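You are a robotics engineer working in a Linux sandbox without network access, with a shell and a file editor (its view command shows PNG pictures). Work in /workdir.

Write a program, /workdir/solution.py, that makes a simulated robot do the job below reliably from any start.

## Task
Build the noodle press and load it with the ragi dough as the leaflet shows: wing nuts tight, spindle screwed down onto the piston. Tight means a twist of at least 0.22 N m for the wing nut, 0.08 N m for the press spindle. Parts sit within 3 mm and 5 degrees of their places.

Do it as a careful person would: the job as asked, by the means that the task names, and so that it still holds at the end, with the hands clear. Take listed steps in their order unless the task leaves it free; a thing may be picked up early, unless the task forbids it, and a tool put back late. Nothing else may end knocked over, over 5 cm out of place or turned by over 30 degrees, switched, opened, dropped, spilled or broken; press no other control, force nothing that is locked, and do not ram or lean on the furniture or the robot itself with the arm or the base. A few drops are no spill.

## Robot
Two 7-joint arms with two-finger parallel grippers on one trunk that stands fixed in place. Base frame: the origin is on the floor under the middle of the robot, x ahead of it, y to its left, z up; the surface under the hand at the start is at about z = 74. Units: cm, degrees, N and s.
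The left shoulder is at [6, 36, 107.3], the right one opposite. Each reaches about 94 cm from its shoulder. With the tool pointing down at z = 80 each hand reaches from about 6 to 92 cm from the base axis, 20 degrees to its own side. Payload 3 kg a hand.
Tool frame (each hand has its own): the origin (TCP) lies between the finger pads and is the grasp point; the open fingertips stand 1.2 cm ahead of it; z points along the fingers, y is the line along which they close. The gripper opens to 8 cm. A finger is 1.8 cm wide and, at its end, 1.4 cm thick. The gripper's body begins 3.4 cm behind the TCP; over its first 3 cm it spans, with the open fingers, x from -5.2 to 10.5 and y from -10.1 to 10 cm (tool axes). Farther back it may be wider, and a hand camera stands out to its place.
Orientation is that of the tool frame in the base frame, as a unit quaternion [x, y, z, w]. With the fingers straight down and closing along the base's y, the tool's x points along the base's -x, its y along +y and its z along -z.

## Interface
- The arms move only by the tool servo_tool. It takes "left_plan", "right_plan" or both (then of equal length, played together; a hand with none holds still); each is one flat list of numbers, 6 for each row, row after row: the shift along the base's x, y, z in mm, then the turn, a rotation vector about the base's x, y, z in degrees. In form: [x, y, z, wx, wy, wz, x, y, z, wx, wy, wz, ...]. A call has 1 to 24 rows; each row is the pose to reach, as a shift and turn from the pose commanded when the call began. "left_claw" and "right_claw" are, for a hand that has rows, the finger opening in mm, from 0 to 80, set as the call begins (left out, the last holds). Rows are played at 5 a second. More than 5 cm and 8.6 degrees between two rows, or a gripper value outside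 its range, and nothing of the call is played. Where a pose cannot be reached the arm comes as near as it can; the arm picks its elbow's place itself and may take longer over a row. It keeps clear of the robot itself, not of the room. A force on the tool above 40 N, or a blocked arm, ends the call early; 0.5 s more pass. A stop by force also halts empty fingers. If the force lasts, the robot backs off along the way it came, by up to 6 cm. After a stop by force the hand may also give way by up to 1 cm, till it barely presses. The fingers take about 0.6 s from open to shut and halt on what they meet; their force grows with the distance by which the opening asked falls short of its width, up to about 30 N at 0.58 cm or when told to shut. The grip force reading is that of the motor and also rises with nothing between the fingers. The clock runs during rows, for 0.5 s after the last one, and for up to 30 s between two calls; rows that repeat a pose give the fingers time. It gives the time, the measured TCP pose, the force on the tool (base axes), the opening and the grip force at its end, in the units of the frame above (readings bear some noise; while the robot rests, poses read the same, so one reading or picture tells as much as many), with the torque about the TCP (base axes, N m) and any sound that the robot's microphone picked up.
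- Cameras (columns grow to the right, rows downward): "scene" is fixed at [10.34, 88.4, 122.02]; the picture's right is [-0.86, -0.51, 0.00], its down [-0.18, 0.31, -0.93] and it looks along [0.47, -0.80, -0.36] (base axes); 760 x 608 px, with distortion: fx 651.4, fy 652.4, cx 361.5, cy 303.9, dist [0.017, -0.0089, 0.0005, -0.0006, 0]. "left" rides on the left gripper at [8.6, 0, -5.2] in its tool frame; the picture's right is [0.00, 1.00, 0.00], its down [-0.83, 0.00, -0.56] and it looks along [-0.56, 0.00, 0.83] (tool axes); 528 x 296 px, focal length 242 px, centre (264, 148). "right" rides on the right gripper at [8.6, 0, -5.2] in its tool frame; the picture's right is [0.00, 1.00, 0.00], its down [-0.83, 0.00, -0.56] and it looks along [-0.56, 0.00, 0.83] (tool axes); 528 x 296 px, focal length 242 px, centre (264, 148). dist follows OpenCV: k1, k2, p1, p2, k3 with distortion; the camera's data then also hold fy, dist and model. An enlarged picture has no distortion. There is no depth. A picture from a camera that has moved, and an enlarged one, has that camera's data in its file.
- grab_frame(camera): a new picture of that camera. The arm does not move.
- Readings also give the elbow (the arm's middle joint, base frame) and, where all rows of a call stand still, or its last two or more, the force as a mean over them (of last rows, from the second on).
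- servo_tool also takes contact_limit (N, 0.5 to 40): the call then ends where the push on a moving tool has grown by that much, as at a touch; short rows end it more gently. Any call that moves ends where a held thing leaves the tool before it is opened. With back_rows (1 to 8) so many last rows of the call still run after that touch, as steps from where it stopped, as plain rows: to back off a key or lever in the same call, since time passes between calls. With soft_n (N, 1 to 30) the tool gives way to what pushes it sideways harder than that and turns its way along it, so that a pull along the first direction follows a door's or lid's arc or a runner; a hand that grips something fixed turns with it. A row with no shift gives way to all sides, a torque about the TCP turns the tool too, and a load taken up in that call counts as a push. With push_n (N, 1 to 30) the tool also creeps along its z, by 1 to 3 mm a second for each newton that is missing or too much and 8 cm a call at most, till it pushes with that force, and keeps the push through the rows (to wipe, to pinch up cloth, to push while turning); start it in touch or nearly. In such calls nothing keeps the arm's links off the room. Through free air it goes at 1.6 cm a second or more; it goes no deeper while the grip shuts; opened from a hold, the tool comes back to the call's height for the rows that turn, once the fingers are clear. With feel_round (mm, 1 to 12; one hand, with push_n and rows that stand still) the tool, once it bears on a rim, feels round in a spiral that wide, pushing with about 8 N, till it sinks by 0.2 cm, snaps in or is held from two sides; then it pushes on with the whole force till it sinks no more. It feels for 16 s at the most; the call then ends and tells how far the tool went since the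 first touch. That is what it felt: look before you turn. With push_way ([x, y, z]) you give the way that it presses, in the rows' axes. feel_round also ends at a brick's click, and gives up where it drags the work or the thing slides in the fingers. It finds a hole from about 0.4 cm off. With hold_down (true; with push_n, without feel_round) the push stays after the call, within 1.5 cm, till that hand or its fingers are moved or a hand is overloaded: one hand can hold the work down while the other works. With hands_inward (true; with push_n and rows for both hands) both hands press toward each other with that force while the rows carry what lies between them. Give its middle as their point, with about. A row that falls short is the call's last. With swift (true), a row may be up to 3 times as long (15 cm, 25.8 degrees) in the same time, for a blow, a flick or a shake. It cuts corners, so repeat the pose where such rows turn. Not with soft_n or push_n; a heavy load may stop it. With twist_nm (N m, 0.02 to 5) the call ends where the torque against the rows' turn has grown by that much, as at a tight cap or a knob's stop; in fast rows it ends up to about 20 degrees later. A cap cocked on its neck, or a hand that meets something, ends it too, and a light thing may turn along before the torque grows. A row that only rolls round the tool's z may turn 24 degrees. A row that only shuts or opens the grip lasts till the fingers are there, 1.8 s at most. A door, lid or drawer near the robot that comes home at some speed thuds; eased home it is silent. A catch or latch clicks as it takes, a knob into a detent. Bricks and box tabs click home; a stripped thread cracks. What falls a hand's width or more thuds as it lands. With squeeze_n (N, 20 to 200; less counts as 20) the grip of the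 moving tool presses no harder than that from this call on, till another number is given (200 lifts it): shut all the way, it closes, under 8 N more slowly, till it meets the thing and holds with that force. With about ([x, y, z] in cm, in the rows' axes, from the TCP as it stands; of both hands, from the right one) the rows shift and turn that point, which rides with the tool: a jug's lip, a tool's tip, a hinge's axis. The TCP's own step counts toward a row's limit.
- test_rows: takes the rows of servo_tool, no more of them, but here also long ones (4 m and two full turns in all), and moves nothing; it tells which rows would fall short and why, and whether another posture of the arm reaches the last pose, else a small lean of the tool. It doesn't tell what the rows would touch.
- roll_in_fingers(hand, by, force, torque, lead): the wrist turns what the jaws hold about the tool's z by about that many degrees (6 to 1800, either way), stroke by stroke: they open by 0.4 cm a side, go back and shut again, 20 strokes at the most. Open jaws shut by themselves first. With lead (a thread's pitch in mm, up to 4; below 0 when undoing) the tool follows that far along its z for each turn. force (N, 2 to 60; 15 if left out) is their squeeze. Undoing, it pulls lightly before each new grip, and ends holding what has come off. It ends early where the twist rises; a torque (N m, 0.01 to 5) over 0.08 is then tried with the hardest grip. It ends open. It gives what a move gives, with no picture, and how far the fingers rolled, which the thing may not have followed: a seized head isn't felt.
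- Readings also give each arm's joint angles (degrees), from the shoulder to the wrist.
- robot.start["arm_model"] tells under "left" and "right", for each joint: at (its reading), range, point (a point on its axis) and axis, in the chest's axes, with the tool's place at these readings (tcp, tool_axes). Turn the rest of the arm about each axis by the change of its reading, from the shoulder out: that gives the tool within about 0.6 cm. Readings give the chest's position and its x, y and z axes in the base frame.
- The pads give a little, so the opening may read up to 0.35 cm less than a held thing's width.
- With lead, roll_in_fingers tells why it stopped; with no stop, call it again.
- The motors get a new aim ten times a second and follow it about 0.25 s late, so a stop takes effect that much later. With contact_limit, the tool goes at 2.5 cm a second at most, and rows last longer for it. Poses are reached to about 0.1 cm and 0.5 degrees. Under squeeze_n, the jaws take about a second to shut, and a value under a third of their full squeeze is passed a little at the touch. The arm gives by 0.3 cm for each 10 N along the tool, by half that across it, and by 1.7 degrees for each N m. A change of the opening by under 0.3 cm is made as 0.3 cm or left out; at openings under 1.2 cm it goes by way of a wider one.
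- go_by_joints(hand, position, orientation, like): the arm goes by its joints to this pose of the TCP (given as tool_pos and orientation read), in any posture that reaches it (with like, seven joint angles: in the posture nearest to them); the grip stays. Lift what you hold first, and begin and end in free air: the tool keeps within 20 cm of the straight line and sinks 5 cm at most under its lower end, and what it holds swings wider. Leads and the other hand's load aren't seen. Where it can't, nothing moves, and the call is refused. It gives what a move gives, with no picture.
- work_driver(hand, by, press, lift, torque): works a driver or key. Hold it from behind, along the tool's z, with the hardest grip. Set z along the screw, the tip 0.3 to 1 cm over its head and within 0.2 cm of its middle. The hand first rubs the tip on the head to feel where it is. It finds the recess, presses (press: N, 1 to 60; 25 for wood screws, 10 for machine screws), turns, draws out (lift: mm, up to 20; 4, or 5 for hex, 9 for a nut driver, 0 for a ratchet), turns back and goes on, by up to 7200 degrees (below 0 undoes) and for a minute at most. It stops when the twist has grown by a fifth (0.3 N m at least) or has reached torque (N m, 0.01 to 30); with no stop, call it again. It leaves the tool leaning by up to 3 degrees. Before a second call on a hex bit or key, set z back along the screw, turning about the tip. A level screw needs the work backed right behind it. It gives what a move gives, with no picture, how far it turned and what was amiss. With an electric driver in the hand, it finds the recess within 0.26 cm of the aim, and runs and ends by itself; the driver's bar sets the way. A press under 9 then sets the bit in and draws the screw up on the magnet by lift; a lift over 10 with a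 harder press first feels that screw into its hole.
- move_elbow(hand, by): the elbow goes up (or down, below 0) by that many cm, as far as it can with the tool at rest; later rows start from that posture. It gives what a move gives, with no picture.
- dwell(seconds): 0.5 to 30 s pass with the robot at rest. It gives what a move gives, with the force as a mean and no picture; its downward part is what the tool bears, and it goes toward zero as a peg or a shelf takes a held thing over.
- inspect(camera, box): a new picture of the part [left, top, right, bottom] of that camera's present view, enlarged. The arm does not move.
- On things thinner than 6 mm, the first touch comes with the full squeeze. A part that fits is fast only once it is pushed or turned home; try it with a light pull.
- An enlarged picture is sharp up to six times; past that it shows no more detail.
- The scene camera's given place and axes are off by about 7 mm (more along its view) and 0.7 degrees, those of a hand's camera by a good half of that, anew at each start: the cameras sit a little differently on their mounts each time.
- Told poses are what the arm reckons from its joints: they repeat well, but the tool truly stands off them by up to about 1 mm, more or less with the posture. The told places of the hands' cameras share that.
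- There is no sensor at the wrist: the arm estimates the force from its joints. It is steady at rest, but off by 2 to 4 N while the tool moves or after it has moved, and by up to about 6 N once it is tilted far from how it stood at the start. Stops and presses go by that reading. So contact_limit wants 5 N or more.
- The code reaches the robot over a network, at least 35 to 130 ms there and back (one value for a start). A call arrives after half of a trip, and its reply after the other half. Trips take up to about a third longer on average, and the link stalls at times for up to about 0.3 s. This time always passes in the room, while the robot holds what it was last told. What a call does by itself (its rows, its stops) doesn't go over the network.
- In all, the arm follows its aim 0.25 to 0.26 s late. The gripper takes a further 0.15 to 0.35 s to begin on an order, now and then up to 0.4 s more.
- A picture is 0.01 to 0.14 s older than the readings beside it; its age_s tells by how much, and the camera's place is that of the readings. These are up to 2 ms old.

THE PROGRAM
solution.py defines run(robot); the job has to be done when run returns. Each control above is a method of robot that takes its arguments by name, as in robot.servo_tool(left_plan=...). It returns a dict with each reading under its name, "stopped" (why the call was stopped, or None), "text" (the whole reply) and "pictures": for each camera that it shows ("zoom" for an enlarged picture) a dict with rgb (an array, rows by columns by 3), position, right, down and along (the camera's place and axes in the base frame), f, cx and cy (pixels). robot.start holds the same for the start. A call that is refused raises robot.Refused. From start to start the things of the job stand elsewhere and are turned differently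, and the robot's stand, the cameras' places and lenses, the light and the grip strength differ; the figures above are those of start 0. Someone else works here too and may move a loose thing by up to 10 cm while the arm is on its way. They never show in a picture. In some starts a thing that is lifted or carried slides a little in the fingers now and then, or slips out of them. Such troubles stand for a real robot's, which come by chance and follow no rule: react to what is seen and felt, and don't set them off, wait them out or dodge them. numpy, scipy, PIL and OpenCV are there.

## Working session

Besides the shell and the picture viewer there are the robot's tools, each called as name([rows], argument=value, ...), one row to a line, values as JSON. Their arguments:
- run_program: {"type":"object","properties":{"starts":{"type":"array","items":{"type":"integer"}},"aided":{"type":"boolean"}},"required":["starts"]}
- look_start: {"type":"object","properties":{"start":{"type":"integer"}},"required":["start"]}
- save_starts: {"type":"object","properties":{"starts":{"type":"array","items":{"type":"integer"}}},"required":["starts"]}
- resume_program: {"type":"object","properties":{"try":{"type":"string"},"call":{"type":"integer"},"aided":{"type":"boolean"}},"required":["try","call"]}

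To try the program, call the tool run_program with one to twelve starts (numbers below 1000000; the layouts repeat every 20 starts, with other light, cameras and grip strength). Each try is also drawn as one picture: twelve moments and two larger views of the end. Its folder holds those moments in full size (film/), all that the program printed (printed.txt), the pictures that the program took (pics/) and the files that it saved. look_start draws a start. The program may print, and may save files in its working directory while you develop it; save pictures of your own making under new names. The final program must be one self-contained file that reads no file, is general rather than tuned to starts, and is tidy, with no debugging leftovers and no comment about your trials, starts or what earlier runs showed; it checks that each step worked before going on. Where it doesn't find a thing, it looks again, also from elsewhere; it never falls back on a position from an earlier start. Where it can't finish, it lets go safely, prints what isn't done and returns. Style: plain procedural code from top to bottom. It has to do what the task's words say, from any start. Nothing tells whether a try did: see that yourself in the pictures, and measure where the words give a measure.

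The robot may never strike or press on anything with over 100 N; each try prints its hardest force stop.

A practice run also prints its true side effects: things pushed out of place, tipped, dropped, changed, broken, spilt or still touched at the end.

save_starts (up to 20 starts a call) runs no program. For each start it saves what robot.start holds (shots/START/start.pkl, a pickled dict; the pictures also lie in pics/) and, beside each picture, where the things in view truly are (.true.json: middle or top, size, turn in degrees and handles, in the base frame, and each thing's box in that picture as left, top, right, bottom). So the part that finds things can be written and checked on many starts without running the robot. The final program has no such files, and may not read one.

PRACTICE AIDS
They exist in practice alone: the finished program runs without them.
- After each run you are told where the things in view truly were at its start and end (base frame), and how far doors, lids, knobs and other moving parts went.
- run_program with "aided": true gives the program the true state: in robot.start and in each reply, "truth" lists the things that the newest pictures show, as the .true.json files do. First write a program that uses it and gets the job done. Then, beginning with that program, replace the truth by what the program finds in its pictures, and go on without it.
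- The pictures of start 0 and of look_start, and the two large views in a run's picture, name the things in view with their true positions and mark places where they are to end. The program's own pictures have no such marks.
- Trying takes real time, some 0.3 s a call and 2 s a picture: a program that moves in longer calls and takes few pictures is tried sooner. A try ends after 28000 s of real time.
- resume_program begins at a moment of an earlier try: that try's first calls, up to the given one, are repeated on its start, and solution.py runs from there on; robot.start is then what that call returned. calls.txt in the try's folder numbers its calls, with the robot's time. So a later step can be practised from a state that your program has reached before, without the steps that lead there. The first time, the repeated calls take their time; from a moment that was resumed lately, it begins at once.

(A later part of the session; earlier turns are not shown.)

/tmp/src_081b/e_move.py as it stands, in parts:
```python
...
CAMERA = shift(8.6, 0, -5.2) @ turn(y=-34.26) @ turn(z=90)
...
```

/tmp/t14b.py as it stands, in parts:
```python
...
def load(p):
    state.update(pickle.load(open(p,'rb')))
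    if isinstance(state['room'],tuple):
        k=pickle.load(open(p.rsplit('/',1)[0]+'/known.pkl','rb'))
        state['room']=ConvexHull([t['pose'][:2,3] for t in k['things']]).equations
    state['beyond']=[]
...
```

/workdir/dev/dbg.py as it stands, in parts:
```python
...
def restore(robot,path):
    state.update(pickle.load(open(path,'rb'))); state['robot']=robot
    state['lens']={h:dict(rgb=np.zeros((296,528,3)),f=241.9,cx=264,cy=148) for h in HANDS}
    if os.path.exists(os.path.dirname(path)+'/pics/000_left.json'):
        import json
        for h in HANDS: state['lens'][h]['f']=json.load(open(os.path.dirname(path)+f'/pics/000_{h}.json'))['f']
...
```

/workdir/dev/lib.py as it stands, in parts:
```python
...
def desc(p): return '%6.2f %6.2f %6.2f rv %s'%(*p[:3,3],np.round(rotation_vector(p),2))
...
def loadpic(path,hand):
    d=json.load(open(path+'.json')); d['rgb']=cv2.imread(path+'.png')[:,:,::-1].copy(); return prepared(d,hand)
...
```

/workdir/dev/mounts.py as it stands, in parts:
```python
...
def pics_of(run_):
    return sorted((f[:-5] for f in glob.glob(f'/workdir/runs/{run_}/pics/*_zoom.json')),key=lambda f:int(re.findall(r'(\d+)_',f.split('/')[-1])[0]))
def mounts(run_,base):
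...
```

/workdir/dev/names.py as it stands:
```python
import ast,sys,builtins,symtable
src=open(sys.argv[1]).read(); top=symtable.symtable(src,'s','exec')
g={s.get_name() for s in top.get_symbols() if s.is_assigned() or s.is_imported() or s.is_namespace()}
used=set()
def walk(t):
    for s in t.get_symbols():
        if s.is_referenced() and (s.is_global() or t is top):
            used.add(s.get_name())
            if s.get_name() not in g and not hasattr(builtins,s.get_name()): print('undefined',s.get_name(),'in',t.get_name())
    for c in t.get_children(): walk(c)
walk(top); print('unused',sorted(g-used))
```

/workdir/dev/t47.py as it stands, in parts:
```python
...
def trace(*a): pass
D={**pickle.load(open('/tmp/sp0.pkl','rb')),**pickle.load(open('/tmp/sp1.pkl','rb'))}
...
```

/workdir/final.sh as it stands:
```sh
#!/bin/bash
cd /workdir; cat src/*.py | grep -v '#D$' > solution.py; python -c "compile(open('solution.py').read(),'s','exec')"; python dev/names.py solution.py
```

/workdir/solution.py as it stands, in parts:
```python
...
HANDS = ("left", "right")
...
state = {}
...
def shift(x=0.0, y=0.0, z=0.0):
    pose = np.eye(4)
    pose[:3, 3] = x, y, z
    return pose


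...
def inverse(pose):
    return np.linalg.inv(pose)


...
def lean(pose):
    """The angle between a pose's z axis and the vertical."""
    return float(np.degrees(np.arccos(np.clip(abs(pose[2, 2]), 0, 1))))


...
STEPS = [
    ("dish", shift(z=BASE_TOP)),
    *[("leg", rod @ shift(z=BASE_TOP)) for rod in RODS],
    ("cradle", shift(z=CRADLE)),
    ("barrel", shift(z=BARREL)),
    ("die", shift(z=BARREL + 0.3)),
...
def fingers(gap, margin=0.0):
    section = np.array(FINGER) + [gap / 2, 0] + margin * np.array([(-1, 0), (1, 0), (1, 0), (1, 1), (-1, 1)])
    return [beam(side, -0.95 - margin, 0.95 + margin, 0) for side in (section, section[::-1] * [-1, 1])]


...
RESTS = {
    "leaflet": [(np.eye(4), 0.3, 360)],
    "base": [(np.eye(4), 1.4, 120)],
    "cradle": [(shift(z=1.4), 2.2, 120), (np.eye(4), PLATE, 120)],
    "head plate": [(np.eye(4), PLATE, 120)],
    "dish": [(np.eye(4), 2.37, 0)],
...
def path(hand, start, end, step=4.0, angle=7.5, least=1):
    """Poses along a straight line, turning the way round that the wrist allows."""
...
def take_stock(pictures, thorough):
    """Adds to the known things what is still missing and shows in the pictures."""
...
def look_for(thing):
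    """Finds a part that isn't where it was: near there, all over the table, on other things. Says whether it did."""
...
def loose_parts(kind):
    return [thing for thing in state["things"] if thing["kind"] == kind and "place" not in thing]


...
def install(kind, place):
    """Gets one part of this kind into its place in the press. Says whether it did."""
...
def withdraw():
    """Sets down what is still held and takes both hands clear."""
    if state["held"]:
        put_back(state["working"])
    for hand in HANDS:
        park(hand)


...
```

```bash
cd /workdir && cp solution.py /tmp/final_7.py && cat > dev/t52.py <<'E'
__name__='x'; exec(open('dev/t47.py').read())
R='081_start227'; M,b,zs=D[R]; state['mount']=M; state['table']=b[2,3]
pics=[loadpic(f,'right' if i<8 else 'left') for i,f in enumerate(pics_of(R)[:16])]
for p in pics: p['blockers']=[({"solids": fingers(8, 0.15), "middle": np.zeros(3), "radius": 9}, p['told']@inverse(CAMERA))]
state['things']=[{'kind':'base','pose':b,'place':np.eye(4)}]
take_stock(pics,False); print(list(filter(missing,RESTS)))
state['room']=ConvexHull([t['pose'][:2,3] for t in state['things']]).equations
for kind,place in STEPS[:16]:
    t=loose_parts(kind)[0]; t.update(pose=b@place,place=place)
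for t in state['things']: print(t['kind'],desc(t['pose']),'place' in t)
state.update(aim={},beyond=[],working='left',held=None,calls=0)
pickle.dump(dict(state),open('/tmp/s227.pkl','wb'))
E
python dev/t52.py; cat > dev/x36.py <<'E'


def run(robot):
    restore(robot,'/tmp/s227.pkl'); state['reading']=robot.start; state['aim']={}; state['working']='left'
    import json
    for h in HANDS: state['lens'][h]['f']=json.load(open(f'/workdir/runs/081_start227/pics/000_{h}.json'))['f']
    sp=loose_parts('spindle')[0]
    trace('found',look_for(sp))
    trace('RESULT',install(*STEPS[16]))
    withdraw()
E
./build.sh dev/x36.py; sed -n 1176,1190p runs/081_start227/calls.txt; grep -n "^def command" -A16 src/e_move.py
```

```text
[]
base  65.63  15.65  74.07 rv [  -0.     -0.   -120.61] True
leaflet  85.51  19.32  74.09 rv [-0.01  0.11  7.23] False
cradle  65.63  15.65  81.31 rv [  -0.     -0.   -120.61] True
pad  70.91  33.55  74.07 rv [0. 0. 0.] False
head plate  65.63  15.65  88.31 rv [  -0.     -0.   -120.61] True
dish  65.63  15.65  75.81 rv [  -0.     -0.   -120.61] True
spindle  59.77  49.58  74.96 rv [-0.04 -0.05 96.33] False
block  59.77  49.58  74.07 rv [0. 0. 0.] False
barrel  65.63  15.65  80.96 rv [  -0.     -0.   -120.61] True
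dough  65.63  15.65  81.51 rv [  -0.     -0.   -120.61] True
saucer  49.79  -2.71  74.07 rv [0. 0. 0.] False
piston  65.63  15.65  84.56 rv [  -0.     -0.   -120.61] True
die  65.63  15.65  81.26 rv [  -0.     -0.   -120.61] True
leg  62.16   9.80  75.81 rv [  -0.     -0.   -120.61] True
leg  72.43  15.58  75.81 rv [-0.    0.   -0.61] True
leg  62.29  21.57  75.81 rv [  0.     0.   119.39] True
sleeve  62.16   9.80  82.11 rv [  -0.     -0.   -120.61] True
sleeve  72.43  15.58  82.11 rv [-0.    0.   -0.61] True
sleeve  62.29  21.57  82.11 rv [  0.     0.   119.39] True
wing nut  62.16   9.80  89.11 rv [  -0.     -0.   -120.61] True
wing nut  72.43  15.58  89.11 rv [-0.    0.   -0.61] True
wing nut  62.29  21.58  89.11 rv [  0.     0.   119.39] True
1176 1808.8 s servo_tool
1177 1810.8 s servo_tool
1178 1813.0 s go_by_joints
1179 1814.8 s servo_tool
1180 1815.8 s servo_tool
1181 1816.0 s inspect
1182 1818.4 s servo_tool
1183 1819.4 s servo_tool
1184 1819.5 s inspect
1185 1820.5 s servo_tool
1186 1824.0 s go_by_joints
1187 1825.3 s servo_tool
1188 1826.3 s servo_tool
1189 1826.4 s inspect
1190 1833.8 s servo_tool
10:def command(name, **arguments):
11-    reply = getattr(state["robot"], name)(**arguments)
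12-    state["reading"] = {**state["reading"], **reply}
13-    return reply
14-
15-
16-def tool(hand):
17-    pose = shift(*state["reading"][hand + "_tool_pos"])
18-    pose[:3, :3] = Rotation.from_quat(state["reading"][hand + "_orientation"]).as_matrix()
19-    return pose
20-
21-
22-def gap(hand):
23-    return state["reading"][hand + "_finger_gap"]
24-
25-
26-def tips(hand):
```

```bash
cd /workdir; tail -9 solution.py; ls -la /tmp/s227.pkl /tmp/final_7.py; ls -d runs/08[2-9]* 2>/dev/null
```

```text
def run(robot):
    restore(robot,'/tmp/s227.pkl'); state['reading']=robot.start; state['aim']={}; state['working']='left'
    import json
    for h in HANDS: state['lens'][h]['f']=json.load(open(f'/workdir/runs/081_start227/pics/000_{h}.json'))['f']
    sp=loose_parts('spindle')[0]
    trace('found',look_for(sp))
    trace('RESULT',install(*STEPS[16]))
    withdraw()
-rw-r--r-- 1 agent agent 97977 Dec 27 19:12 /tmp/final_7.py
-rw-r--r-- 1 agent agent  7539 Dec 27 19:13 /tmp/s227.pkl
```

resume_program(try="081_start227", call=1185)

```text
start 227: the program ran to its end; ended at 2101 s after 179 calls; force stops 0; side effects: none; picture: runs/082_start227/film.png
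truly, at the start (base frame, cm): press base middle [65.6, 15.7, 82.0], turned -91.0 degrees; steel noodle dish middle [47.3, 29.6, 75.2], turned 160.0 degrees; barrel cradle middle [72.5, 33.6, 75.8], turned -89.0 degrees; head plate middle [80.0, 53.3, 75.0], turned -100.0 degrees; press barrel middle [72.1, -12.6, 77.0], turned -139.0 degrees; noodle die middle [52.1, -22.8, 74.6], turned 100.0 degrees; ragi dough middle [49.8, -2.7, 75.9], turned -77.0 degrees; brass piston middle [69.8, -0.5, 75.6], turned -20.0 degrees; black press leg middle [43.2, 6.9, 76.7], turned -44.0 degrees; steel press sleeve middle [79.3, 13.8, 77.1], turned 37.0 degrees; black press leg middle [61.8, -24.6, 76.7], turned -165.0 degrees; steel press sleeve middle [78.9, -21.9, 77.1], turned -62.0 degrees; black press leg middle [61.6, -3.4, 76.7], turned 56.0 degrees; steel press sleeve middle [79.7, 3.2, 77.1], turned -42.0 degrees; wing nut middle [51.7, 18.8, 74.9], turned 47.0 degrees; wing nut middle [58.8, -10.2, 74.9], turned 175.0 degrees
truly, at the end (base frame, cm): press base middle [65.6, 15.7, 82.0], turned -91.0 degrees; steel noodle dish middle [65.5, 15.7, 77.0], turned 141.0 degrees; barrel cradle middle [67.3, 15.7, 81.7], turned -91.0 degrees; head plate middle [67.3, 15.8, 89.3], turned -91.0 degrees; press barrel middle [65.5, 15.7, 83.9], turned -60.0 degrees; brass piston middle [65.5, 15.7, 86.1], turned -10.0 degrees; black press leg middle [72.4, 15.7, 78.5], turned -17.0 degrees; steel press sleeve middle [72.4, 15.6, 85.2], turned -7.0 degrees; black press leg middle [62.1, 9.9, 78.5], turned -135.0 degrees; steel press sleeve middle [62.3, 21.7, 85.2], turned -23.0 degrees; black press leg middle [62.3, 21.7, 78.5], turned 94.0 degrees; steel press sleeve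 middle [62.2, 9.9, 85.2], turned -139.0 degrees; wing nut middle [62.1, 9.9, 90.2], turned 175.0 degrees; wing nut middle [72.4, 15.6, 90.1], turned 171.0 degrees; wing nut middle [62.3, 21.7, 90.1], turned 0.0 degrees; press spindle middle [65.6, 15.8, 92.1], turned 56.0 degrees
```

```bash
cd /workdir && cut -c1-150 runs/082_start227/trace.txt | grep -v "   >" | head -40; ./final.sh; cmp solution.py /tmp/final_7.py && echo same; awk 'length>122' solution.py; grep -n "trace(\|overlay(\|open(\|pickle\|#D" solution.py; rm -rf /tmp/src_083; cp -r src /tmp/src_083
```

```text
[14 1840] spot find spindle [65.18 57.63 74.98] lean 88 0.69
[14 1840] spot find spindle [64.85 50.95 74.94] lean 88 0.45
[14 1840] spot find_leaning spindle [65.25 57.63 75.26] lean 86 0.63
[14 1840] spot find_leaning spindle [64.83 50.95 75.12] lean 90 0.45
[26 1866] block  55.02  47.68  73.99 rv [ 0.02 -0.09 -1.53] 0.9683168316831683
[26 1866] LOOKED spindle True near [59.77 49.58 74.96] est [65.18 57.63 74.98] 88 []
[26 1866] found True
[26 1866] relay spindle left cost -0.53 lean 0 tool 37>51 width 1.4 [65.12 56.36 75.75] [55.06 48.41 80.47]
[31 1874] sight spindle   0.17   0.03   0.01 rv [ 0.22 -1.83 -0.41] 0.63
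[33 1876] sight spindle   0.14   0.05  -0.08 rv [-0.03 -0.63 -3.4 ] 0.61
[35 1880] gripped p [65.16 56.53 75.74] rv [ 27.53  30.94 -92.81] F [-1.4, -1.5, 1.8] Tz 0.05 gap 1.33 38.5
[36 1880] held spindle   0.12   0.06  -0.11 rv [-0.26  1.37  0.8 ] 0.61 gap 1.33 
[38 1882] held spindle   0.07  -0.08  -0.05 rv [ 0.29 -0.16 -1.24] 0.35 gap 1.33 
[38 1882] way 4 5 6 6 7 10 11 11 11 11 11 11 11
[41 1888] held spindle  -0.06   0.03  -0.00 rv [ 0.07 -0.64 -0.51] 0.31 gap 1.33 
[42 1888] block  54.99  47.77  74.07 rv [ 0.02 -0.09 -1.53] 0.9693877551020408
[45 1894] down 0.05 p [54.99 48.19 80.58] rv [-41.33 -38.57 -85.96] F [-1.2, -1.2, -2.7] Tz 0.19 gap 1.33 38.2
[54 1906] sight spindle  -0.28  -0.86  -0.00 rv [0.   0.   0.52] 0.26
[66 1922] spot find spindle [55.01 45.63 79.17] lean 0 0.35
[66 1922] spot find spindle [56.07 44.38 79.17] lean 0 0.27
[66 1922] spot find spindle [57.45 46.07 79.17] lean 0 0.27
[66 1922] spot find_leaning spindle [55.57 46.32 81.2 ] lean 18 0.82
[66 1922] spot find_leaning spindle [53.31 44.77 78.18] lean 1 0.21
[66 1922] spot find_leaning spindle [56.78 45.94 82.91] lean 26 0.19
[78 1951] block  56.47  46.94  74.02 rv [ 0.02 -0.05 -0.56] 0.8895027624309392
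[78 1951] LOOKED spindle True near [55.   47.81 74.97] est [55.57 46.32 81.2 ] 18 []
[78 1951] relay spindle left cost -0.60 lean 0 tool 18>0 width 2.0 [54.69 45.64 84.68] [56.47 46.94 82.82]
[83 1955] sight spindle  -0.03  -0.02   0.01 rv [0.04 0.07 0.3 ] 0.89
[85 1958] sight spindle   0.04   0.03  -0.01 rv [-0.04 -0.07 -0.2 ] 0.80
[87 1962] gripped p [54.7  45.65 84.66] rv [  9.9  -14.62   5.64] F [-1.5, -3.2, 1.8] Tz 0.26 gap 1.89 37.6
[88 1962] held spindle   0.03  -0.02  -0.05 rv [ 0.08 -0.38  0.17] 0.83 gap 1.89 
[90 1963] held spindle  -0.04   0.00   0.03 rv [ 0.31 -1.04  0.03] 0.88 gap 1.89 
[90 1963] way 13 14 14 14
[93 1966] held spindle   0.02  -0.01   0.00 rv [ 0.1  -0.01 -0.11] 0.85 gap 1.89 
[94 1966] block  56.41  46.97  74.05 rv [ 0.02 -0.05 -0.56] 0.9414225941422594
[97 1972] down -0.00 p [56.22 47.06 82.92] rv [-0.11  0.    5.5 ] F [0.1, -3.1, -1.2] Tz 0.08 gap 1.89 38.2
[104 1977] sight spindle  -0.19  -0.01  -0.00 rv [0.01 0.04 0.3 ] 0.89
[106 1980] sight spindle  -0.04  -0.00  -0.00 rv [-0.01  0.05 -0.04] 0.82
[108 1984] gripped p [56.17 46.98 82.84] rv [-0.23  0.11  5.96] F [-0.6, -1.7, -0.2] Tz 0.08 gap 1.89 38.7
[109 1984] held spindle   0.04  -0.05  -0.06 rv [-0.11  0.83  0.54] 0.88 gap 1.89 
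unused ['WING', 'filled', 'run']
same
```

run_program(starts=[236,237,238,239,240,241,242,243,244,245,246,247])

```text
start 236: the program ran to its end; ended at 1750 s after 1200 calls; force stops 0; side effects: none; picture: runs/083_start236/film.png
truly, at the start (base frame, cm): press base middle [52.6, 18.3, 82.0], turned -90.0 degrees; steel noodle dish middle [38.0, 34.1, 75.2], turned -89.0 degrees; barrel cradle middle [60.5, 36.9, 75.8], turned -97.0 degrees; head plate middle [74.8, 58.7, 75.0], turned 114.0 degrees; press barrel middle [71.4, -10.4, 77.0], turned 169.0 degrees; noodle die middle [47.7, -18.0, 74.6], turned -87.0 degrees; ragi dough middle [39.5, -1.5, 75.9], turned -98.0 degrees; brass piston middle [50.3, 0.6, 75.6], turned 85.0 degrees; black press leg middle [40.3, 21.5, 76.7], turned -86.0 degrees; steel press sleeve middle [59.4, 4.4, 77.1], turned -17.0 degrees; black press leg middle [37.1, -19.5, 76.7], turned -44.0 degrees; steel press sleeve middle [40.9, 12.4, 77.1], turned 104.0 degrees; black press leg middle [35.9, 19.8, 76.7], turned -87.0 degrees; steel press sleeve middle [47.6, -10.0, 77.1], turned -134.0 degrees; wing nut middle [62.1, -22.7, 74.9], turned 98.0 degrees; wing nut middle [31.8, 6.9, 74.9], turned 91.0 degrees
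truly, at the end (base frame, cm): press base middle [52.6, 18.3, 82.0], turned -91.0 degrees; steel noodle dish middle [52.5, 18.4, 77.0], turned -106.0 degrees; barrel cradle middle [54.2, 18.2, 81.7], turned -91.0 degrees; head plate middle [51.7, 19.9, 89.3], turned 29.0 degrees; press barrel middle [52.6, 18.3, 83.9], turned -147.0 degrees; brass piston middle [52.7, 18.3, 86.1], turned 84.0 degrees; black press leg middle [49.1, 12.5, 78.5], turned -87.0 degrees; steel press sleeve middle [49.2, 24.3, 85.2], turned 11.0 degrees; black press leg middle [59.3, 18.3, 78.5], turned -1.0 degrees; steel press sleeve middle [49.1, 12.5, 85.2], turned 93.0 degrees; black press leg middle [49.3, 24.3, 78.5], turned -96.0 degrees; steel press sleeve middle [59.4, 18.2, 85.2], turned -104.0 degrees; wing nut middle [59.4, 18.2, 90.2], turned 0.0 degrees; wing nut middle [49.2, 24.3, 90.1], turned 174.0 degrees; wing nut middle [49.1, 12.5, 90.1], turned -30.0 degrees; press spindle middle [52.5, 18.4, 92.1], turned -127.0 degrees
The press is built and loaded.

start 237: the program ran to its end; ended at 1740 s after 1168 calls; force stops 0; side effects: none; picture: runs/083_start237/film.png
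truly, at the start (base frame, cm): press base middle [59.9, 14.4, 82.0], turned -87.0 degrees; steel noodle dish middle [41.0, 28.4, 75.2], turned -60.0 degrees; barrel cradle middle [65.5, 34.7, 75.8], turned -69.0 degrees; head plate middle [72.1, 63.5, 75.0], turned 75.0 degrees; press barrel middle [75.5, -18.4, 77.0], turned -122.0 degrees; noodle die middle [60.0, -26.1, 74.6], turned 55.0 degrees; ragi dough middle [41.0, 0.7, 75.9], turned -106.0 degrees; brass piston middle [48.8, -14.6, 75.6], turned -42.0 degrees; black press leg middle [36.0, -10.2, 76.7], turned -91.0 degrees; steel press sleeve middle [52.2, 0.0, 77.1], turned -119.0 degrees; black press leg middle [36.5, 16.4, 76.7], turned -169.0 degrees; steel press sleeve middle [47.0, 9.6, 77.1], turned 129.0 degrees; black press leg middle [54.0, -7.0, 76.7], turned -85.0 degrees; steel press sleeve middle [71.7, 1.5, 77.1], turned 27.0 degrees; wing nut middle [64.2, 0.6, 74.9], turned 159.0 degrees; wing nut middle [61.1, -8.8, 74.9], turned 132.0 degrees
truly, at the end (base frame, cm): press base middle [59.9, 14.3, 82.0], turned -87.0 degrees; steel noodle dish middle [59.9, 14.4, 77.0], turned -70.0 degrees; barrel cradle middle [61.6, 14.5, 81.7], turned -87.0 degrees; head plate middle [59.0, 15.8, 89.3], turned 33.0 degrees; press barrel middle [60.0, 14.5, 83.9], turned -76.0 degrees; brass piston middle [60.0, 14.5, 86.1], turned -26.0 degrees; black press leg middle [66.7, 14.7, 78.5], turned -68.0 degrees; steel press sleeve middle [66.7, 14.7, 85.2], turned -51.0 degrees; black press leg middle [56.8, 8.3, 78.5], turned -170.0 degrees; steel press sleeve middle [56.8, 8.3, 85.2], turned 126.0 degrees; black press leg middle [56.2, 20.1, 78.5], turned -54.0 degrees; steel press sleeve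 middle [56.2, 20.1, 85.2], turned 41.0 degrees; wing nut middle [56.8, 8.3, 90.1], turned -35.0 degrees; wing nut middle [66.7, 14.7, 90.2], turned 141.0 degrees; wing nut middle [56.2, 20.1, 90.1], turned -3.0 degrees; press spindle middle [59.9, 14.3, 92.1], turned 53.0 degrees
The press is built and loaded.

start 238: the program ran to its end; ended at 1642 s after 1088 calls; force stops 0; side effects: none; picture: runs/083_start238/film.png
truly, at the start (base frame, cm): press base middle [48.7, 8.5, 82.0], turned -90.0 degrees; steel noodle dish middle [43.1, 30.1, 75.2], turned -84.0 degrees; barrel cradle middle [59.3, 29.5, 75.8], turned -93.0 degrees; head plate middle [76.8, 50.6, 75.0], turned -27.0 degrees; press barrel middle [56.5, -20.6, 77.0], turned 14.0 degrees; noodle die middle [62.6, -0.9, 74.6], turned 79.0 degrees; ragi dough middle [44.3, -6.7, 75.9], turned -83.0 degrees; brass piston middle [48.3, -17.1, 75.6], turned -180.0 degrees; black press leg middle [36.4, 5.5, 76.7], turned 124.0 degrees; steel press sleeve middle [66.5, 16.9, 77.1], turned 32.0 degrees; black press leg middle [35.8, -6.0, 76.7], turned -2.0 degrees; steel press sleeve middle [67.7, -11.1, 77.1], turned -168.0 degrees; black press leg middle [31.0, -3.0, 76.7], turned -23.0 degrees; steel press sleeve middle [56.0, -3.6, 77.1], turned -8.0 degrees; wing nut middle [35.3, 17.5, 74.9], turned 3.0 degrees; wing nut middle [78.6, -16.7, 74.9], turned -127.0 degrees
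truly, at the end (base frame, cm): press base middle [48.6, 8.4, 82.0], turned -91.0 degrees; steel noodle dish middle [48.6, 8.5, 77.0], turned 166.0 degrees; barrel cradle middle [50.3, 8.4, 81.7], turned -91.0 degrees; head plate middle [50.3, 8.4, 89.3], turned -91.0 degrees; press barrel middle [48.7, 8.4, 83.9], turned 58.0 degrees; brass piston middle [48.7, 8.5, 86.1], turned -164.0 degrees; black press leg middle [45.1, 2.6, 78.5], turned 150.0 degrees; steel press sleeve middle [45.4, 14.4, 85.2], turned 16.0 degrees; black press leg middle [45.3, 14.3, 78.5], turned 7.0 degrees; steel press sleeve middle [55.5, 8.3, 85.2], turned -141.0 degrees; black press leg middle [55.5, 8.3, 78.5], turned -1.0 degrees; steel press sleeve middle [45.2, 2.6, 85.2], turned -55.0 degrees; wing nut middle [45.2, 2.6, 90.1], turned 135.0 degrees; wing nut middle [45.3, 14.4, 90.1], turned -18.0 degrees; wing nut middle [55.4, 8.3, 90.2], turned -32.0 degrees; press spindle middle [48.6, 8.5, 92.1], turned 41.0 degrees
The press is built and loaded.

start 239: the program ran to its end; ended at 1528 s after 1034 calls; force stops 0; side effects: none; picture: runs/083_start239/film.png
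truly, at the start (base frame, cm): press base middle [53.0, 10.0, 82.0], turned -90.0 degrees; steel noodle dish middle [36.5, 33.5, 75.2], turned 5.0 degrees; barrel cradle middle [61.7, 30.4, 75.8], turned -69.0 degrees; head plate middle [70.8, 51.3, 75.0], turned -18.0 degrees; press barrel middle [67.5, -32.2, 77.0], turned -100.0 degrees; noodle die middle [45.8, -32.1, 74.6], turned 93.0 degrees; ragi dough middle [40.1, -11.6, 75.9], turned -96.0 degrees; brass piston middle [47.1, 25.8, 75.6], turned 53.0 degrees; black press leg middle [40.7, 7.2, 76.7], turned -129.0 degrees; steel press sleeve middle [60.3, -31.7, 77.1], turned 120.0 degrees; black press leg middle [31.5, -20.2, 76.7], turned -116.0 degrees; steel press sleeve middle [69.2, 5.8, 77.1], turned -149.0 degrees; black press leg middle [31.7, 7.3, 76.7], turned -50.0 degrees; steel press sleeve middle [52.6, -3.3, 77.1], turned 107.0 degrees; wing nut middle [53.1, -8.7, 74.9], turned 132.0 degrees; wing nut middle [38.5, 0.4, 74.9], turned -37.0 degrees
truly, at the end (base frame, cm): press base middle [53.0, 10.0, 82.0], turned -91.0 degrees; steel noodle dish middle [52.9, 9.9, 77.0], turned -26.0 degrees; barrel cradle middle [54.6, 10.0, 81.7], turned -91.0 degrees; head plate middle [54.7, 10.0, 89.3], turned -90.0 degrees; press barrel middle [52.9, 10.0, 83.9], turned -42.0 degrees; brass piston middle [53.0, 9.9, 86.1], turned 53.0 degrees; black press leg middle [49.5, 4.1, 78.5], turned -113.0 degrees; steel press sleeve middle [59.7, 9.9, 85.2], turned 153.0 degrees; black press leg middle [59.7, 9.9, 78.5], turned -81.0 degrees; steel press sleeve middle [49.7, 15.9, 85.2], turned 177.0 degrees; black press leg middle [49.6, 15.9, 78.5], turned -71.0 degrees; steel press sleeve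 middle [49.5, 4.1, 85.2], turned 103.0 degrees; wing nut middle [49.6, 15.9, 90.2], turned 173.0 degrees; wing nut middle [49.5, 4.1, 90.1], turned 135.0 degrees; wing nut middle [59.8, 9.9, 90.2], turned -36.0 degrees; press spindle middle [53.0, 10.0, 92.1], turned -134.0 degrees
The press is built and loaded.

start 240: the program ran to its end; ended at 1511 s after 1022 calls; force stops 0; side effects: none; picture: runs/083_start240/film.png
truly, at the start (base frame, cm): press base middle [61.5, 4.6, 82.0], turned -84.0 degrees; steel noodle dish middle [54.7, 21.5, 75.2], turned -91.0 degrees; barrel cradle middle [71.0, 23.2, 75.8], turned -90.0 degrees; head plate middle [83.1, 43.0, 75.0], turned -24.0 degrees; press barrel middle [46.3, -35.6, 77.0], turned 74.0 degrees; noodle die middle [57.8, -36.4, 74.6], turned 49.0 degrees; ragi dough middle [50.9, -19.5, 75.9], turned -99.0 degrees; brass piston middle [60.9, -17.4, 75.6], turned -152.0 degrees; black press leg middle [77.7, -21.4, 76.7], turned 113.0 degrees; steel press sleeve middle [75.3, 12.4, 77.1], turned 64.0 degrees; black press leg middle [42.7, -24.5, 76.7], turned 101.0 degrees; steel press sleeve middle [47.0, -2.2, 77.1], turned 84.0 degrees; black press leg middle [78.0, -39.8, 76.7], turned 31.0 degrees; steel press sleeve middle [61.2, -25.5, 77.1], turned 66.0 degrees; wing nut middle [76.9, -28.2, 74.9], turned 93.0 degrees; wing nut middle [47.0, 3.8, 74.9], turned -50.0 degrees
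truly, at the end (base frame, cm): press base middle [61.5, 4.5, 82.0], turned -85.0 degrees; steel noodle dish middle [61.6, 4.5, 77.0], turned -141.0 degrees; barrel cradle middle [60.9, 3.0, 81.7], turned 156.0 degrees; head plate middle [63.2, 4.7, 89.3], turned -85.0 degrees; press barrel middle [61.6, 4.5, 83.9], turned 141.0 degrees; brass piston middle [61.7, 4.5, 86.1], turned -156.0 degrees; black press leg middle [58.6, -1.7, 78.5], turned 134.0 degrees; steel press sleeve middle [57.5, 10.1, 85.2], turned 46.0 degrees; black press leg middle [57.6, 10.0, 78.5], turned 139.0 degrees; steel press sleeve middle [58.7, -1.6, 85.2], turned 76.0 degrees; black press leg middle [68.3, 5.2, 78.5], turned 72.0 degrees; steel press sleeve middle [68.3, 5.2, 85.2], turned 92.0 degrees; wing nut middle [68.3, 5.2, 90.1], turned -50.0 degrees; wing nut middle [58.7, -1.7, 90.1], turned 127.0 degrees; wing nut middle [57.6, 10.1, 90.1], turned -38.0 degrees; press spindle middle [61.5, 4.5, 92.1], turned 45.0 degrees
The press is built and loaded.

start 241: the program ran to its end; ended at 1550 s after 990 calls; force stops 0; side effects: none; picture: runs/083_start241/film.png
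truly, at the start (base frame, cm): press base middle [58.3, 9.6, 82.0], turned -90.0 degrees; steel noodle dish middle [39.7, 9.7, 75.2], turned 136.0 degrees; barrel cradle middle [68.1, 28.3, 75.8], turned -99.0 degrees; head plate middle [79.6, 46.1, 75.0], turned 2.0 degrees; press barrel middle [67.4, -18.2, 77.0], turned -121.0 degrees; noodle die middle [56.3, -32.1, 74.6], turned -39.0 degrees; ragi dough middle [43.3, -10.4, 75.9], turned -70.0 degrees; brass piston middle [42.2, -24.2, 75.6], turned -169.0 degrees; black press leg middle [37.1, -0.3, 76.7], turned 18.0 degrees; steel press sleeve middle [74.9, -11.2, 77.1], turned -157.0 degrees; black press leg middle [63.9, -25.6, 76.7], turned -169.0 degrees; steel press sleeve middle [58.5, -13.2, 77.1], turned -2.0 degrees; black press leg middle [67.9, -10.2, 76.7], turned 82.0 degrees; steel press sleeve middle [70.2, 8.4, 77.1], turned 103.0 degrees; wing nut middle [47.2, 25.8, 74.9], turned -103.0 degrees; wing nut middle [75.6, -20.1, 74.9], turned -21.0 degrees
truly, at the end (base frame, cm): press base middle [58.3, 9.6, 82.0], turned -90.0 degrees; steel noodle dish middle [58.3, 9.5, 77.0], turned 167.0 degrees; barrel cradle middle [60.0, 9.6, 81.7], turned -90.0 degrees; head plate middle [57.4, 11.1, 89.3], turned 30.0 degrees; press barrel middle [58.3, 9.5, 83.9], turned -78.0 degrees; brass piston middle [58.3, 9.6, 86.1], turned -141.0 degrees; black press leg middle [54.8, 3.7, 78.5], turned 34.0 degrees; steel press sleeve middle [54.9, 15.5, 85.2], turned -136.0 degrees; black press leg middle [65.1, 9.5, 78.5], turned -151.0 degrees; steel press sleeve middle [65.0, 9.5, 85.2], turned 19.0 degrees; black press leg middle [54.9, 15.5, 78.5], turned 86.0 degrees; steel press sleeve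 middle [54.9, 3.7, 85.2], turned 116.0 degrees; wing nut middle [54.9, 3.7, 90.1], turned 138.0 degrees; wing nut middle [65.1, 9.5, 90.2], turned 179.0 degrees; wing nut middle [54.9, 15.5, 90.2], turned -3.0 degrees; press spindle middle [58.2, 9.6, 92.1], turned 48.0 degrees
The press is built and loaded.

start 242: the program ran to its end; ended at 1686 s after 1126 calls; force stops 0; side effects: none; picture: runs/083_start242/film.png
truly, at the start (base frame, cm): press base middle [52.3, 19.9, 82.0], turned -90.0 degrees; steel noodle dish middle [32.3, 31.4, 75.2], turned 77.0 degrees; barrel cradle middle [56.8, 39.6, 75.8], turned -76.0 degrees; head plate middle [61.9, 59.7, 75.0], turned -46.0 degrees; press barrel middle [72.2, -12.4, 77.0], turned 3.0 degrees; noodle die middle [55.3, 2.3, 74.6], turned 144.0 degrees; ragi dough middle [31.4, 7.3, 75.9], turned -82.0 degrees; brass piston middle [44.5, 1.1, 75.6], turned -48.0 degrees; black press leg middle [56.5, -13.3, 76.7], turned -85.0 degrees; steel press sleeve middle [32.2, 22.1, 77.1], turned -171.0 degrees; black press leg middle [58.5, -4.1, 76.7], turned -168.0 degrees; steel press sleeve middle [37.1, -10.8, 77.1], turned -25.0 degrees; black press leg middle [49.8, -16.3, 76.7], turned -94.0 degrees; steel press sleeve middle [40.3, -6.3, 77.1], turned 86.0 degrees; wing nut middle [44.4, 33.7, 74.9], turned 49.0 degrees; wing nut middle [42.1, -15.9, 74.9], turned 41.0 degrees
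truly, at the end (base frame, cm): press base middle [52.4, 19.9, 82.0], turned -91.0 degrees; steel noodle dish middle [52.4, 19.9, 77.0], turned -42.0 degrees; barrel cradle middle [54.1, 19.9, 81.7], turned -91.0 degrees; head plate middle [54.1, 19.8, 89.3], turned -91.0 degrees; press barrel middle [52.3, 19.9, 83.9], turned 31.0 degrees; brass piston middle [52.3, 19.8, 86.1], turned 1.0 degrees; black press leg middle [49.1, 25.9, 78.5], turned -54.0 degrees; steel press sleeve middle [48.8, 14.0, 85.2], turned -177.0 degrees; black press leg middle [48.8, 14.1, 78.5], turned -164.0 degrees; steel press sleeve middle [59.1, 19.8, 85.2], turned 42.0 degrees; black press leg middle [59.1, 19.8, 78.5], turned -65.0 degrees; steel press sleeve middle [49.1, 25.8, 85.2], turned 117.0 degrees; wing nut middle [48.9, 14.1, 90.1], turned -31.0 degrees; wing nut middle [59.2, 19.8, 90.1], turned 135.0 degrees; wing nut middle [49.0, 25.8, 90.1], turned 176.0 degrees; press spindle middle [52.4, 19.8, 92.1], turned 55.0 degrees
The press is built and loaded.

start 243: the program ran to its end; ended at 1629 s after 1083 calls; force stops 0; side effects: none; picture: runs/083_start243/film.png
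truly, at the start (base frame, cm): press base middle [46.2, 8.8, 82.0], turned -89.0 degrees; steel noodle dish middle [39.6, 24.8, 75.2], turned 8.0 degrees; barrel cradle middle [56.0, 31.5, 75.8], turned -80.0 degrees; head plate middle [68.0, 50.1, 75.0], turned 26.0 degrees; press barrel middle [34.8, -20.7, 77.0], turned -18.0 degrees; noodle die middle [43.3, -8.6, 74.6], turned -71.0 degrees; ragi dough middle [33.5, -10.0, 75.9], turned -90.0 degrees; brass piston middle [68.0, -25.6, 75.6], turned -158.0 degrees; black press leg middle [61.3, -6.8, 76.7], turned -98.0 degrees; steel press sleeve middle [27.3, 1.5, 77.1], turned -88.0 degrees; black press leg middle [68.0, -12.7, 76.7], turned 173.0 degrees; steel press sleeve middle [42.3, -27.8, 77.1], turned 29.0 degrees; black press leg middle [31.6, 1.9, 76.7], turned -22.0 degrees; steel press sleeve middle [55.6, -7.6, 77.1], turned -71.0 degrees; wing nut middle [63.8, 4.0, 74.9], turned -67.0 degrees; wing nut middle [33.4, -2.6, 74.9], turned -10.0 degrees
truly, at the end (base frame, cm): press base middle [46.1, 8.8, 82.0], turned -89.0 degrees; steel noodle dish middle [46.2, 8.8, 77.0], turned -42.0 degrees; barrel cradle middle [47.9, 8.9, 81.7], turned -89.0 degrees; head plate middle [45.2, 10.3, 89.3], turned 31.0 degrees; press barrel middle [46.1, 8.9, 83.9], turned 12.0 degrees; brass piston middle [46.1, 8.9, 86.1], turned -128.0 degrees; black press leg middle [42.6, 14.6, 78.5], turned -90.0 degrees; steel press sleeve middle [42.8, 2.9, 85.2], turned -79.0 degrees; black press leg middle [53.0, 8.9, 78.5], turned -165.0 degrees; steel press sleeve middle [52.9, 8.9, 85.2], turned 54.0 degrees; black press leg middle [42.8, 2.9, 78.5], turned -5.0 degrees; steel press sleeve middle [42.7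, 14.7, 85.2], turned -62.0 degrees; wing nut middle [42.6, 14.6, 90.1], turned 162.0 degrees; wing nut middle [42.8, 2.9, 90.1], turned -31.0 degrees; wing nut middle [52.9, 8.9, 90.1], turned -21.0 degrees; press spindle middle [46.1, 8.8, 92.1], turned 40.0 degrees
The press is built and loaded.

start 244: the program ran to its end; ended at 1689 s after 1091 calls; force stops 1, the hardest at 40 N; side effects: none; picture: runs/083_start244/film.png
truly, at the start (base frame, cm): press base middle [48.0, 25.0, 82.0], turned -90.0 degrees; steel noodle dish middle [31.1, 40.6, 75.2], turned 25.0 degrees; barrel cradle middle [54.7, 43.6, 75.8], turned -84.0 degrees; head plate middle [58.4, 61.8, 75.0], turned -173.0 degrees; press barrel middle [58.3, -0.7, 77.0], turned -36.0 degrees; noodle die middle [29.7, -4.9, 74.6], turned -76.0 degrees; ragi dough middle [31.7, 6.5, 75.9], turned -91.0 degrees; brass piston middle [32.2, 24.2, 75.6], turned 50.0 degrees; black press leg middle [51.3, -17.0, 76.7], turned -45.0 degrees; steel press sleeve middle [48.3, 3.3, 77.1], turned -16.0 degrees; black press leg middle [43.2, -2.1, 76.7], turned 57.0 degrees; steel press sleeve middle [40.5, 8.4, 77.1], turned -57.0 degrees; black press leg middle [55.9, -12.5, 76.7], turned -178.0 degrees; steel press sleeve middle [37.3, -16.4, 77.1], turned 48.0 degrees; wing nut middle [52.1, 10.9, 74.9], turned -21.0 degrees; wing nut middle [49.1, -4.7, 74.9], turned -67.0 degrees
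truly, at the end (base frame, cm): press base middle [48.0, 25.1, 82.0], turned -90.0 degrees; steel noodle dish middle [48.0, 25.1, 77.0], turned -6.0 degrees; barrel cradle middle [47.1, 26.6, 81.7], turned 30.0 degrees; head plate middle [47.0, 23.6, 89.3], turned 150.0 degrees; press barrel middle [48.0, 25.1, 83.9], turned -5.0 degrees; brass piston middle [48.0, 25.1, 86.1], turned 73.0 degrees; black press leg middle [54.8, 25.0, 78.5], turned -53.0 degrees; steel press sleeve middle [44.6, 31.0, 85.2], turned 11.0 degrees; black press leg middle [44.5, 19.1, 78.5], turned 74.0 degrees; steel press sleeve middle [44.6, 19.2, 85.2], turned -46.0 degrees; black press leg middle [44.6, 31.0, 78.5], turned -158.0 degrees; steel press sleeve middle [54.8, 25.0, 85.2], turned 95.0 degrees; wing nut middle [44.5, 19.2, 90.1], turned -29.0 degrees; wing nut middle [44.6, 31.0, 90.2], turned -171.0 degrees; wing nut middle [54.8, 25.0, 90.1], turned 175.0 degrees; press spindle middle [47.9, 25.0, 92.1], turned -120.0 degrees
The press is built and loaded.

start 245: the program ran to its end; ended at 1667 s after 1080 calls; force stops 0; side effects: none; picture: runs/083_start245/film.png
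truly, at the start (base frame, cm): press base middle [47.2, 9.7, 82.0], turned -91.0 degrees; steel noodle dish middle [30.8, 12.7, 75.2], turned -167.0 degrees; barrel cradle middle [52.6, 30.1, 75.8], turned -79.0 degrees; head plate middle [57.3, 52.4, 75.0], turned 55.0 degrees; press barrel middle [53.6, -28.5, 77.0], turned 9.0 degrees; noodle die middle [32.3, -0.3, 74.6], turned -22.0 degrees; ragi dough middle [38.6, -15.2, 75.9], turned -63.0 degrees; brass piston middle [44.0, -27.9, 75.6], turned 72.0 degrees; black press leg middle [57.1, -17.2, 76.7], turned 172.0 degrees; steel press sleeve middle [61.0, 10.0, 77.1], turned 44.0 degrees; black press leg middle [64.6, -24.9, 76.7], turned 165.0 degrees; steel press sleeve middle [60.5, -3.9, 77.1], turned 126.0 degrees; black press leg middle [58.1, -12.2, 76.7], turned -70.0 degrees; steel press sleeve middle [53.8, -4.9, 77.1], turned 145.0 degrees; wing nut middle [30.1, -27.6, 74.9], turned 66.0 degrees; wing nut middle [60.9, 15.6, 74.9], turned -113.0 degrees
truly, at the end (base frame, cm): press base middle [47.2, 9.7, 82.0], turned -91.0 degrees; steel noodle dish middle [47.2, 9.7, 77.0], turned -143.0 degrees; barrel cradle middle [48.9, 9.7, 81.7], turned -92.0 degrees; head plate middle [46.4, 11.2, 89.3], turned 28.0 degrees; press barrel middle [47.2, 9.7, 83.9], turned 55.0 degrees; brass piston middle [47.3, 9.7, 86.1], turned 100.0 degrees; black press leg middle [43.9, 15.7, 78.5], turned -166.0 degrees; steel press sleeve middle [43.7, 3.9, 85.2], turned 26.0 degrees; black press leg middle [54.0, 9.5, 78.5], turned -167.0 degrees; steel press sleeve middle [54.0, 9.5, 85.2], turned 142.0 degrees; black press leg middle [43.7, 4.0, 78.5], turned -53.0 degrees; steel press sleeve middle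 [44.0, 15.7, 85.2], turned 156.0 degrees; wing nut middle [54.0, 9.5, 90.2], turned -86.0 degrees; wing nut middle [43.7, 3.9, 90.1], turned -32.0 degrees; wing nut middle [44.0, 15.7, 90.2], turned -28.0 degrees; press spindle middle [47.2, 9.7, 92.1], turned 41.0 degrees
The press is built and loaded.

start 246: the program ran to its end; ended at 1517 s after 1020 calls; force stops 0; side effects: none; picture: runs/083_start246/film.png
truly, at the start (base frame, cm): press base middle [46.5, 19.6, 82.0], turned -90.0 degrees; steel noodle dish middle [35.2, 35.7, 75.2], turned -86.0 degrees; barrel cradle middle [52.3, 43.6, 75.8], turned -82.0 degrees; head plate middle [49.9, 64.7, 75.0], turned 69.0 degrees; press barrel middle [46.3, 1.1, 77.0], turned 98.0 degrees; noodle die middle [57.8, -2.9, 74.6], turned -134.0 degrees; ragi dough middle [32.5, 3.0, 75.9], turned -96.0 degrees; brass piston middle [73.7, -1.4, 75.6], turned 6.0 degrees; black press leg middle [47.5, -8.4, 76.7], turned 54.0 degrees; steel press sleeve middle [51.6, 32.9, 77.1], turned 8.0 degrees; black press leg middle [64.2, 9.2, 76.7], turned 175.0 degrees; steel press sleeve middle [30.9, -14.9, 77.1], turned 100.0 degrees; black press leg middle [29.4, -7.8, 76.7], turned -158.0 degrees; steel press sleeve middle [63.5, 4.3, 77.1], turned -37.0 degrees; wing nut middle [50.9, -21.8, 74.9], turned 174.0 degrees; wing nut middle [39.9, -9.3, 74.9], turned -133.0 degrees
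truly, at the end (base frame, cm): press base middle [46.5, 19.6, 82.0], turned -90.0 degrees; steel noodle dish middle [46.5, 19.6, 77.0], turned -131.0 degrees; barrel cradle middle [48.2, 19.6, 81.7], turned -90.0 degrees; head plate middle [45.7, 21.1, 89.3], turned 30.0 degrees; press barrel middle [46.4, 19.6, 83.9], turned 111.0 degrees; brass piston middle [46.4, 19.7, 86.1], turned -22.0 degrees; black press leg middle [43.1, 25.4, 78.5], turned 81.0 degrees; steel press sleeve middle [43.2, 13.7, 85.2], turned 58.0 degrees; black press leg middle [43.1, 13.7, 78.5], turned 104.0 degrees; steel press sleeve middle [53.3, 19.6, 85.2], turned 155.0 degrees; black press leg middle [53.4, 19.6, 78.5], turned -108.0 degrees; steel press sleeve middle [43.2, 25.5, 85.2], turned -31.0 degrees; wing nut middle [53.3, 19.6, 90.2], turned 177.0 degrees; wing nut middle [43.1, 25.5, 90.2], turned -177.0 degrees; wing nut middle [43.1, 13.7, 90.1], turned -27.0 degrees; press spindle middle [46.5, 19.6, 92.1], turned 52.0 degrees
The press is built and loaded.

start 247: the program ran to its end; ended at 1799 s after 1214 calls; force stops 0; side effects: none; picture: runs/083_start247/film.png
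truly, at the start (base frame, cm): press base middle [65.6, 15.7, 82.0], turned -91.0 degrees; steel noodle dish middle [47.3, 29.6, 75.2], turned 160.0 degrees; barrel cradle middle [72.5, 33.6, 75.8], turned -89.0 degrees; head plate middle [80.0, 53.3, 75.0], turned -100.0 degrees; press barrel middle [72.1, -12.6, 77.0], turned -139.0 degrees; noodle die middle [52.1, -22.8, 74.6], turned 100.0 degrees; ragi dough middle [49.8, -2.7, 75.9], turned -77.0 degrees; brass piston middle [69.8, -0.5, 75.6], turned -20.0 degrees; black press leg middle [43.2, 6.9, 76.7], turned -44.0 degrees; steel press sleeve middle [79.3, 13.8, 77.1], turned 37.0 degrees; black press leg middle [61.8, -24.6, 76.7], turned -165.0 degrees; steel press sleeve middle [78.9, -21.9, 77.1], turned -62.0 degrees; black press leg middle [61.6, -3.4, 76.7], turned 56.0 degrees; steel press sleeve middle [79.7, 3.2, 77.1], turned -42.0 degrees; wing nut middle [51.7, 18.8, 74.9], turned 47.0 degrees; wing nut middle [58.8, -10.2, 74.9], turned 175.0 degrees
truly, at the end (base frame, cm): press base middle [65.6, 15.7, 82.0], turned -91.0 degrees; steel noodle dish middle [65.5, 15.6, 77.0], turned 141.0 degrees; barrel cradle middle [67.2, 15.6, 81.7], turned -91.0 degrees; head plate middle [67.3, 15.7, 89.3], turned -91.0 degrees; press barrel middle [65.5, 15.6, 83.9], turned -51.0 degrees; brass piston middle [65.5, 15.6, 86.1], turned -7.0 degrees; black press leg middle [72.4, 15.6, 78.5], turned -17.0 degrees; steel press sleeve middle [72.3, 15.6, 85.2], turned -5.0 degrees; black press leg middle [62.1, 9.9, 78.5], turned -126.0 degrees; steel press sleeve middle [62.3, 21.7, 85.2], turned -25.0 degrees; black press leg middle [62.3, 21.7, 78.5], turned 82.0 degrees; steel press sleeve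 middle [62.1, 9.9, 85.2], turned -29.0 degrees; wing nut middle [62.1, 9.9, 90.1], turned 138.0 degrees; wing nut middle [72.4, 15.6, 90.2], turned 179.0 degrees; wing nut middle [62.3, 21.7, 90.2], turned 10.0 degrees; press spindle middle [65.6, 15.7, 92.1], turned -124.0 degrees
The press is built and loaded.
```

```bash
cd /workdir; cmp solution.py runs/083_start247/solution.py && echo "solution.py is the one that ran"; cat > dev/t53.py <<'E'
exec(open('dev/lib.py').read()); exec(open('dev/mounts.py').read())
import os
for R in sorted(os.path.basename(r) for r in glob.glob('runs/083_*')):
    fs=pics_of(R); rows=[]
    for f in fs:
        d=json.load(open(f+'.json')); c=shift(*d['position']); c[:3,:3]=np.array([d['right'],d['down'],d['along']]).T
        rows.append((int(os.path.basename(f).split('_')[0]),c@inverse(CAMERA)))
    first_pick=next(i for i,(n,p) in enumerate(rows) if p[2,3]<84)
    looks=[n for n,p in rows[first_pick:] if p[2,3]>100.5 and lean(p)>12]
    groups=[n for i,n in enumerate(looks) if i==0 or n-looks[i-1]>22]
    picks=sum(abs(b[2,3]-a[2,3]-3)<0.3 and np.linalg.norm((a-b)[:2,3])<0.4 for (_,a),(_,b) in zip(rows,rows[1:]))
    print(R,'lifts',picks,'searches at',groups)
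E
python dev/t53.py; grep -v "servo_tool$\|inspect$\|dwell$\|test_rows$\|go_by_joints$\|grab_frame$" runs/083_start244/calls.txt | head
```

```text
solution.py is the one that ran
083_start236 lifts 20 searches at [312, 786, 950, 974, 1014]
083_start237 lifts 24 searches at [425, 541, 753, 781, 992]
083_start238 lifts 23 searches at [752]
083_start239 lifts 21 searches at []
083_start240 lifts 20 searches at []
083_start241 lifts 20 searches at []
083_start242 lifts 20 searches at []
083_start243 lifts 21 searches at [143]
083_start244 lifts 20 searches at [212, 423, 487]
083_start245 lifts 20 searches at []
083_start246 lifts 22 searches at []
083_start247 lifts 27 searches at [637, 983, 1012]
```

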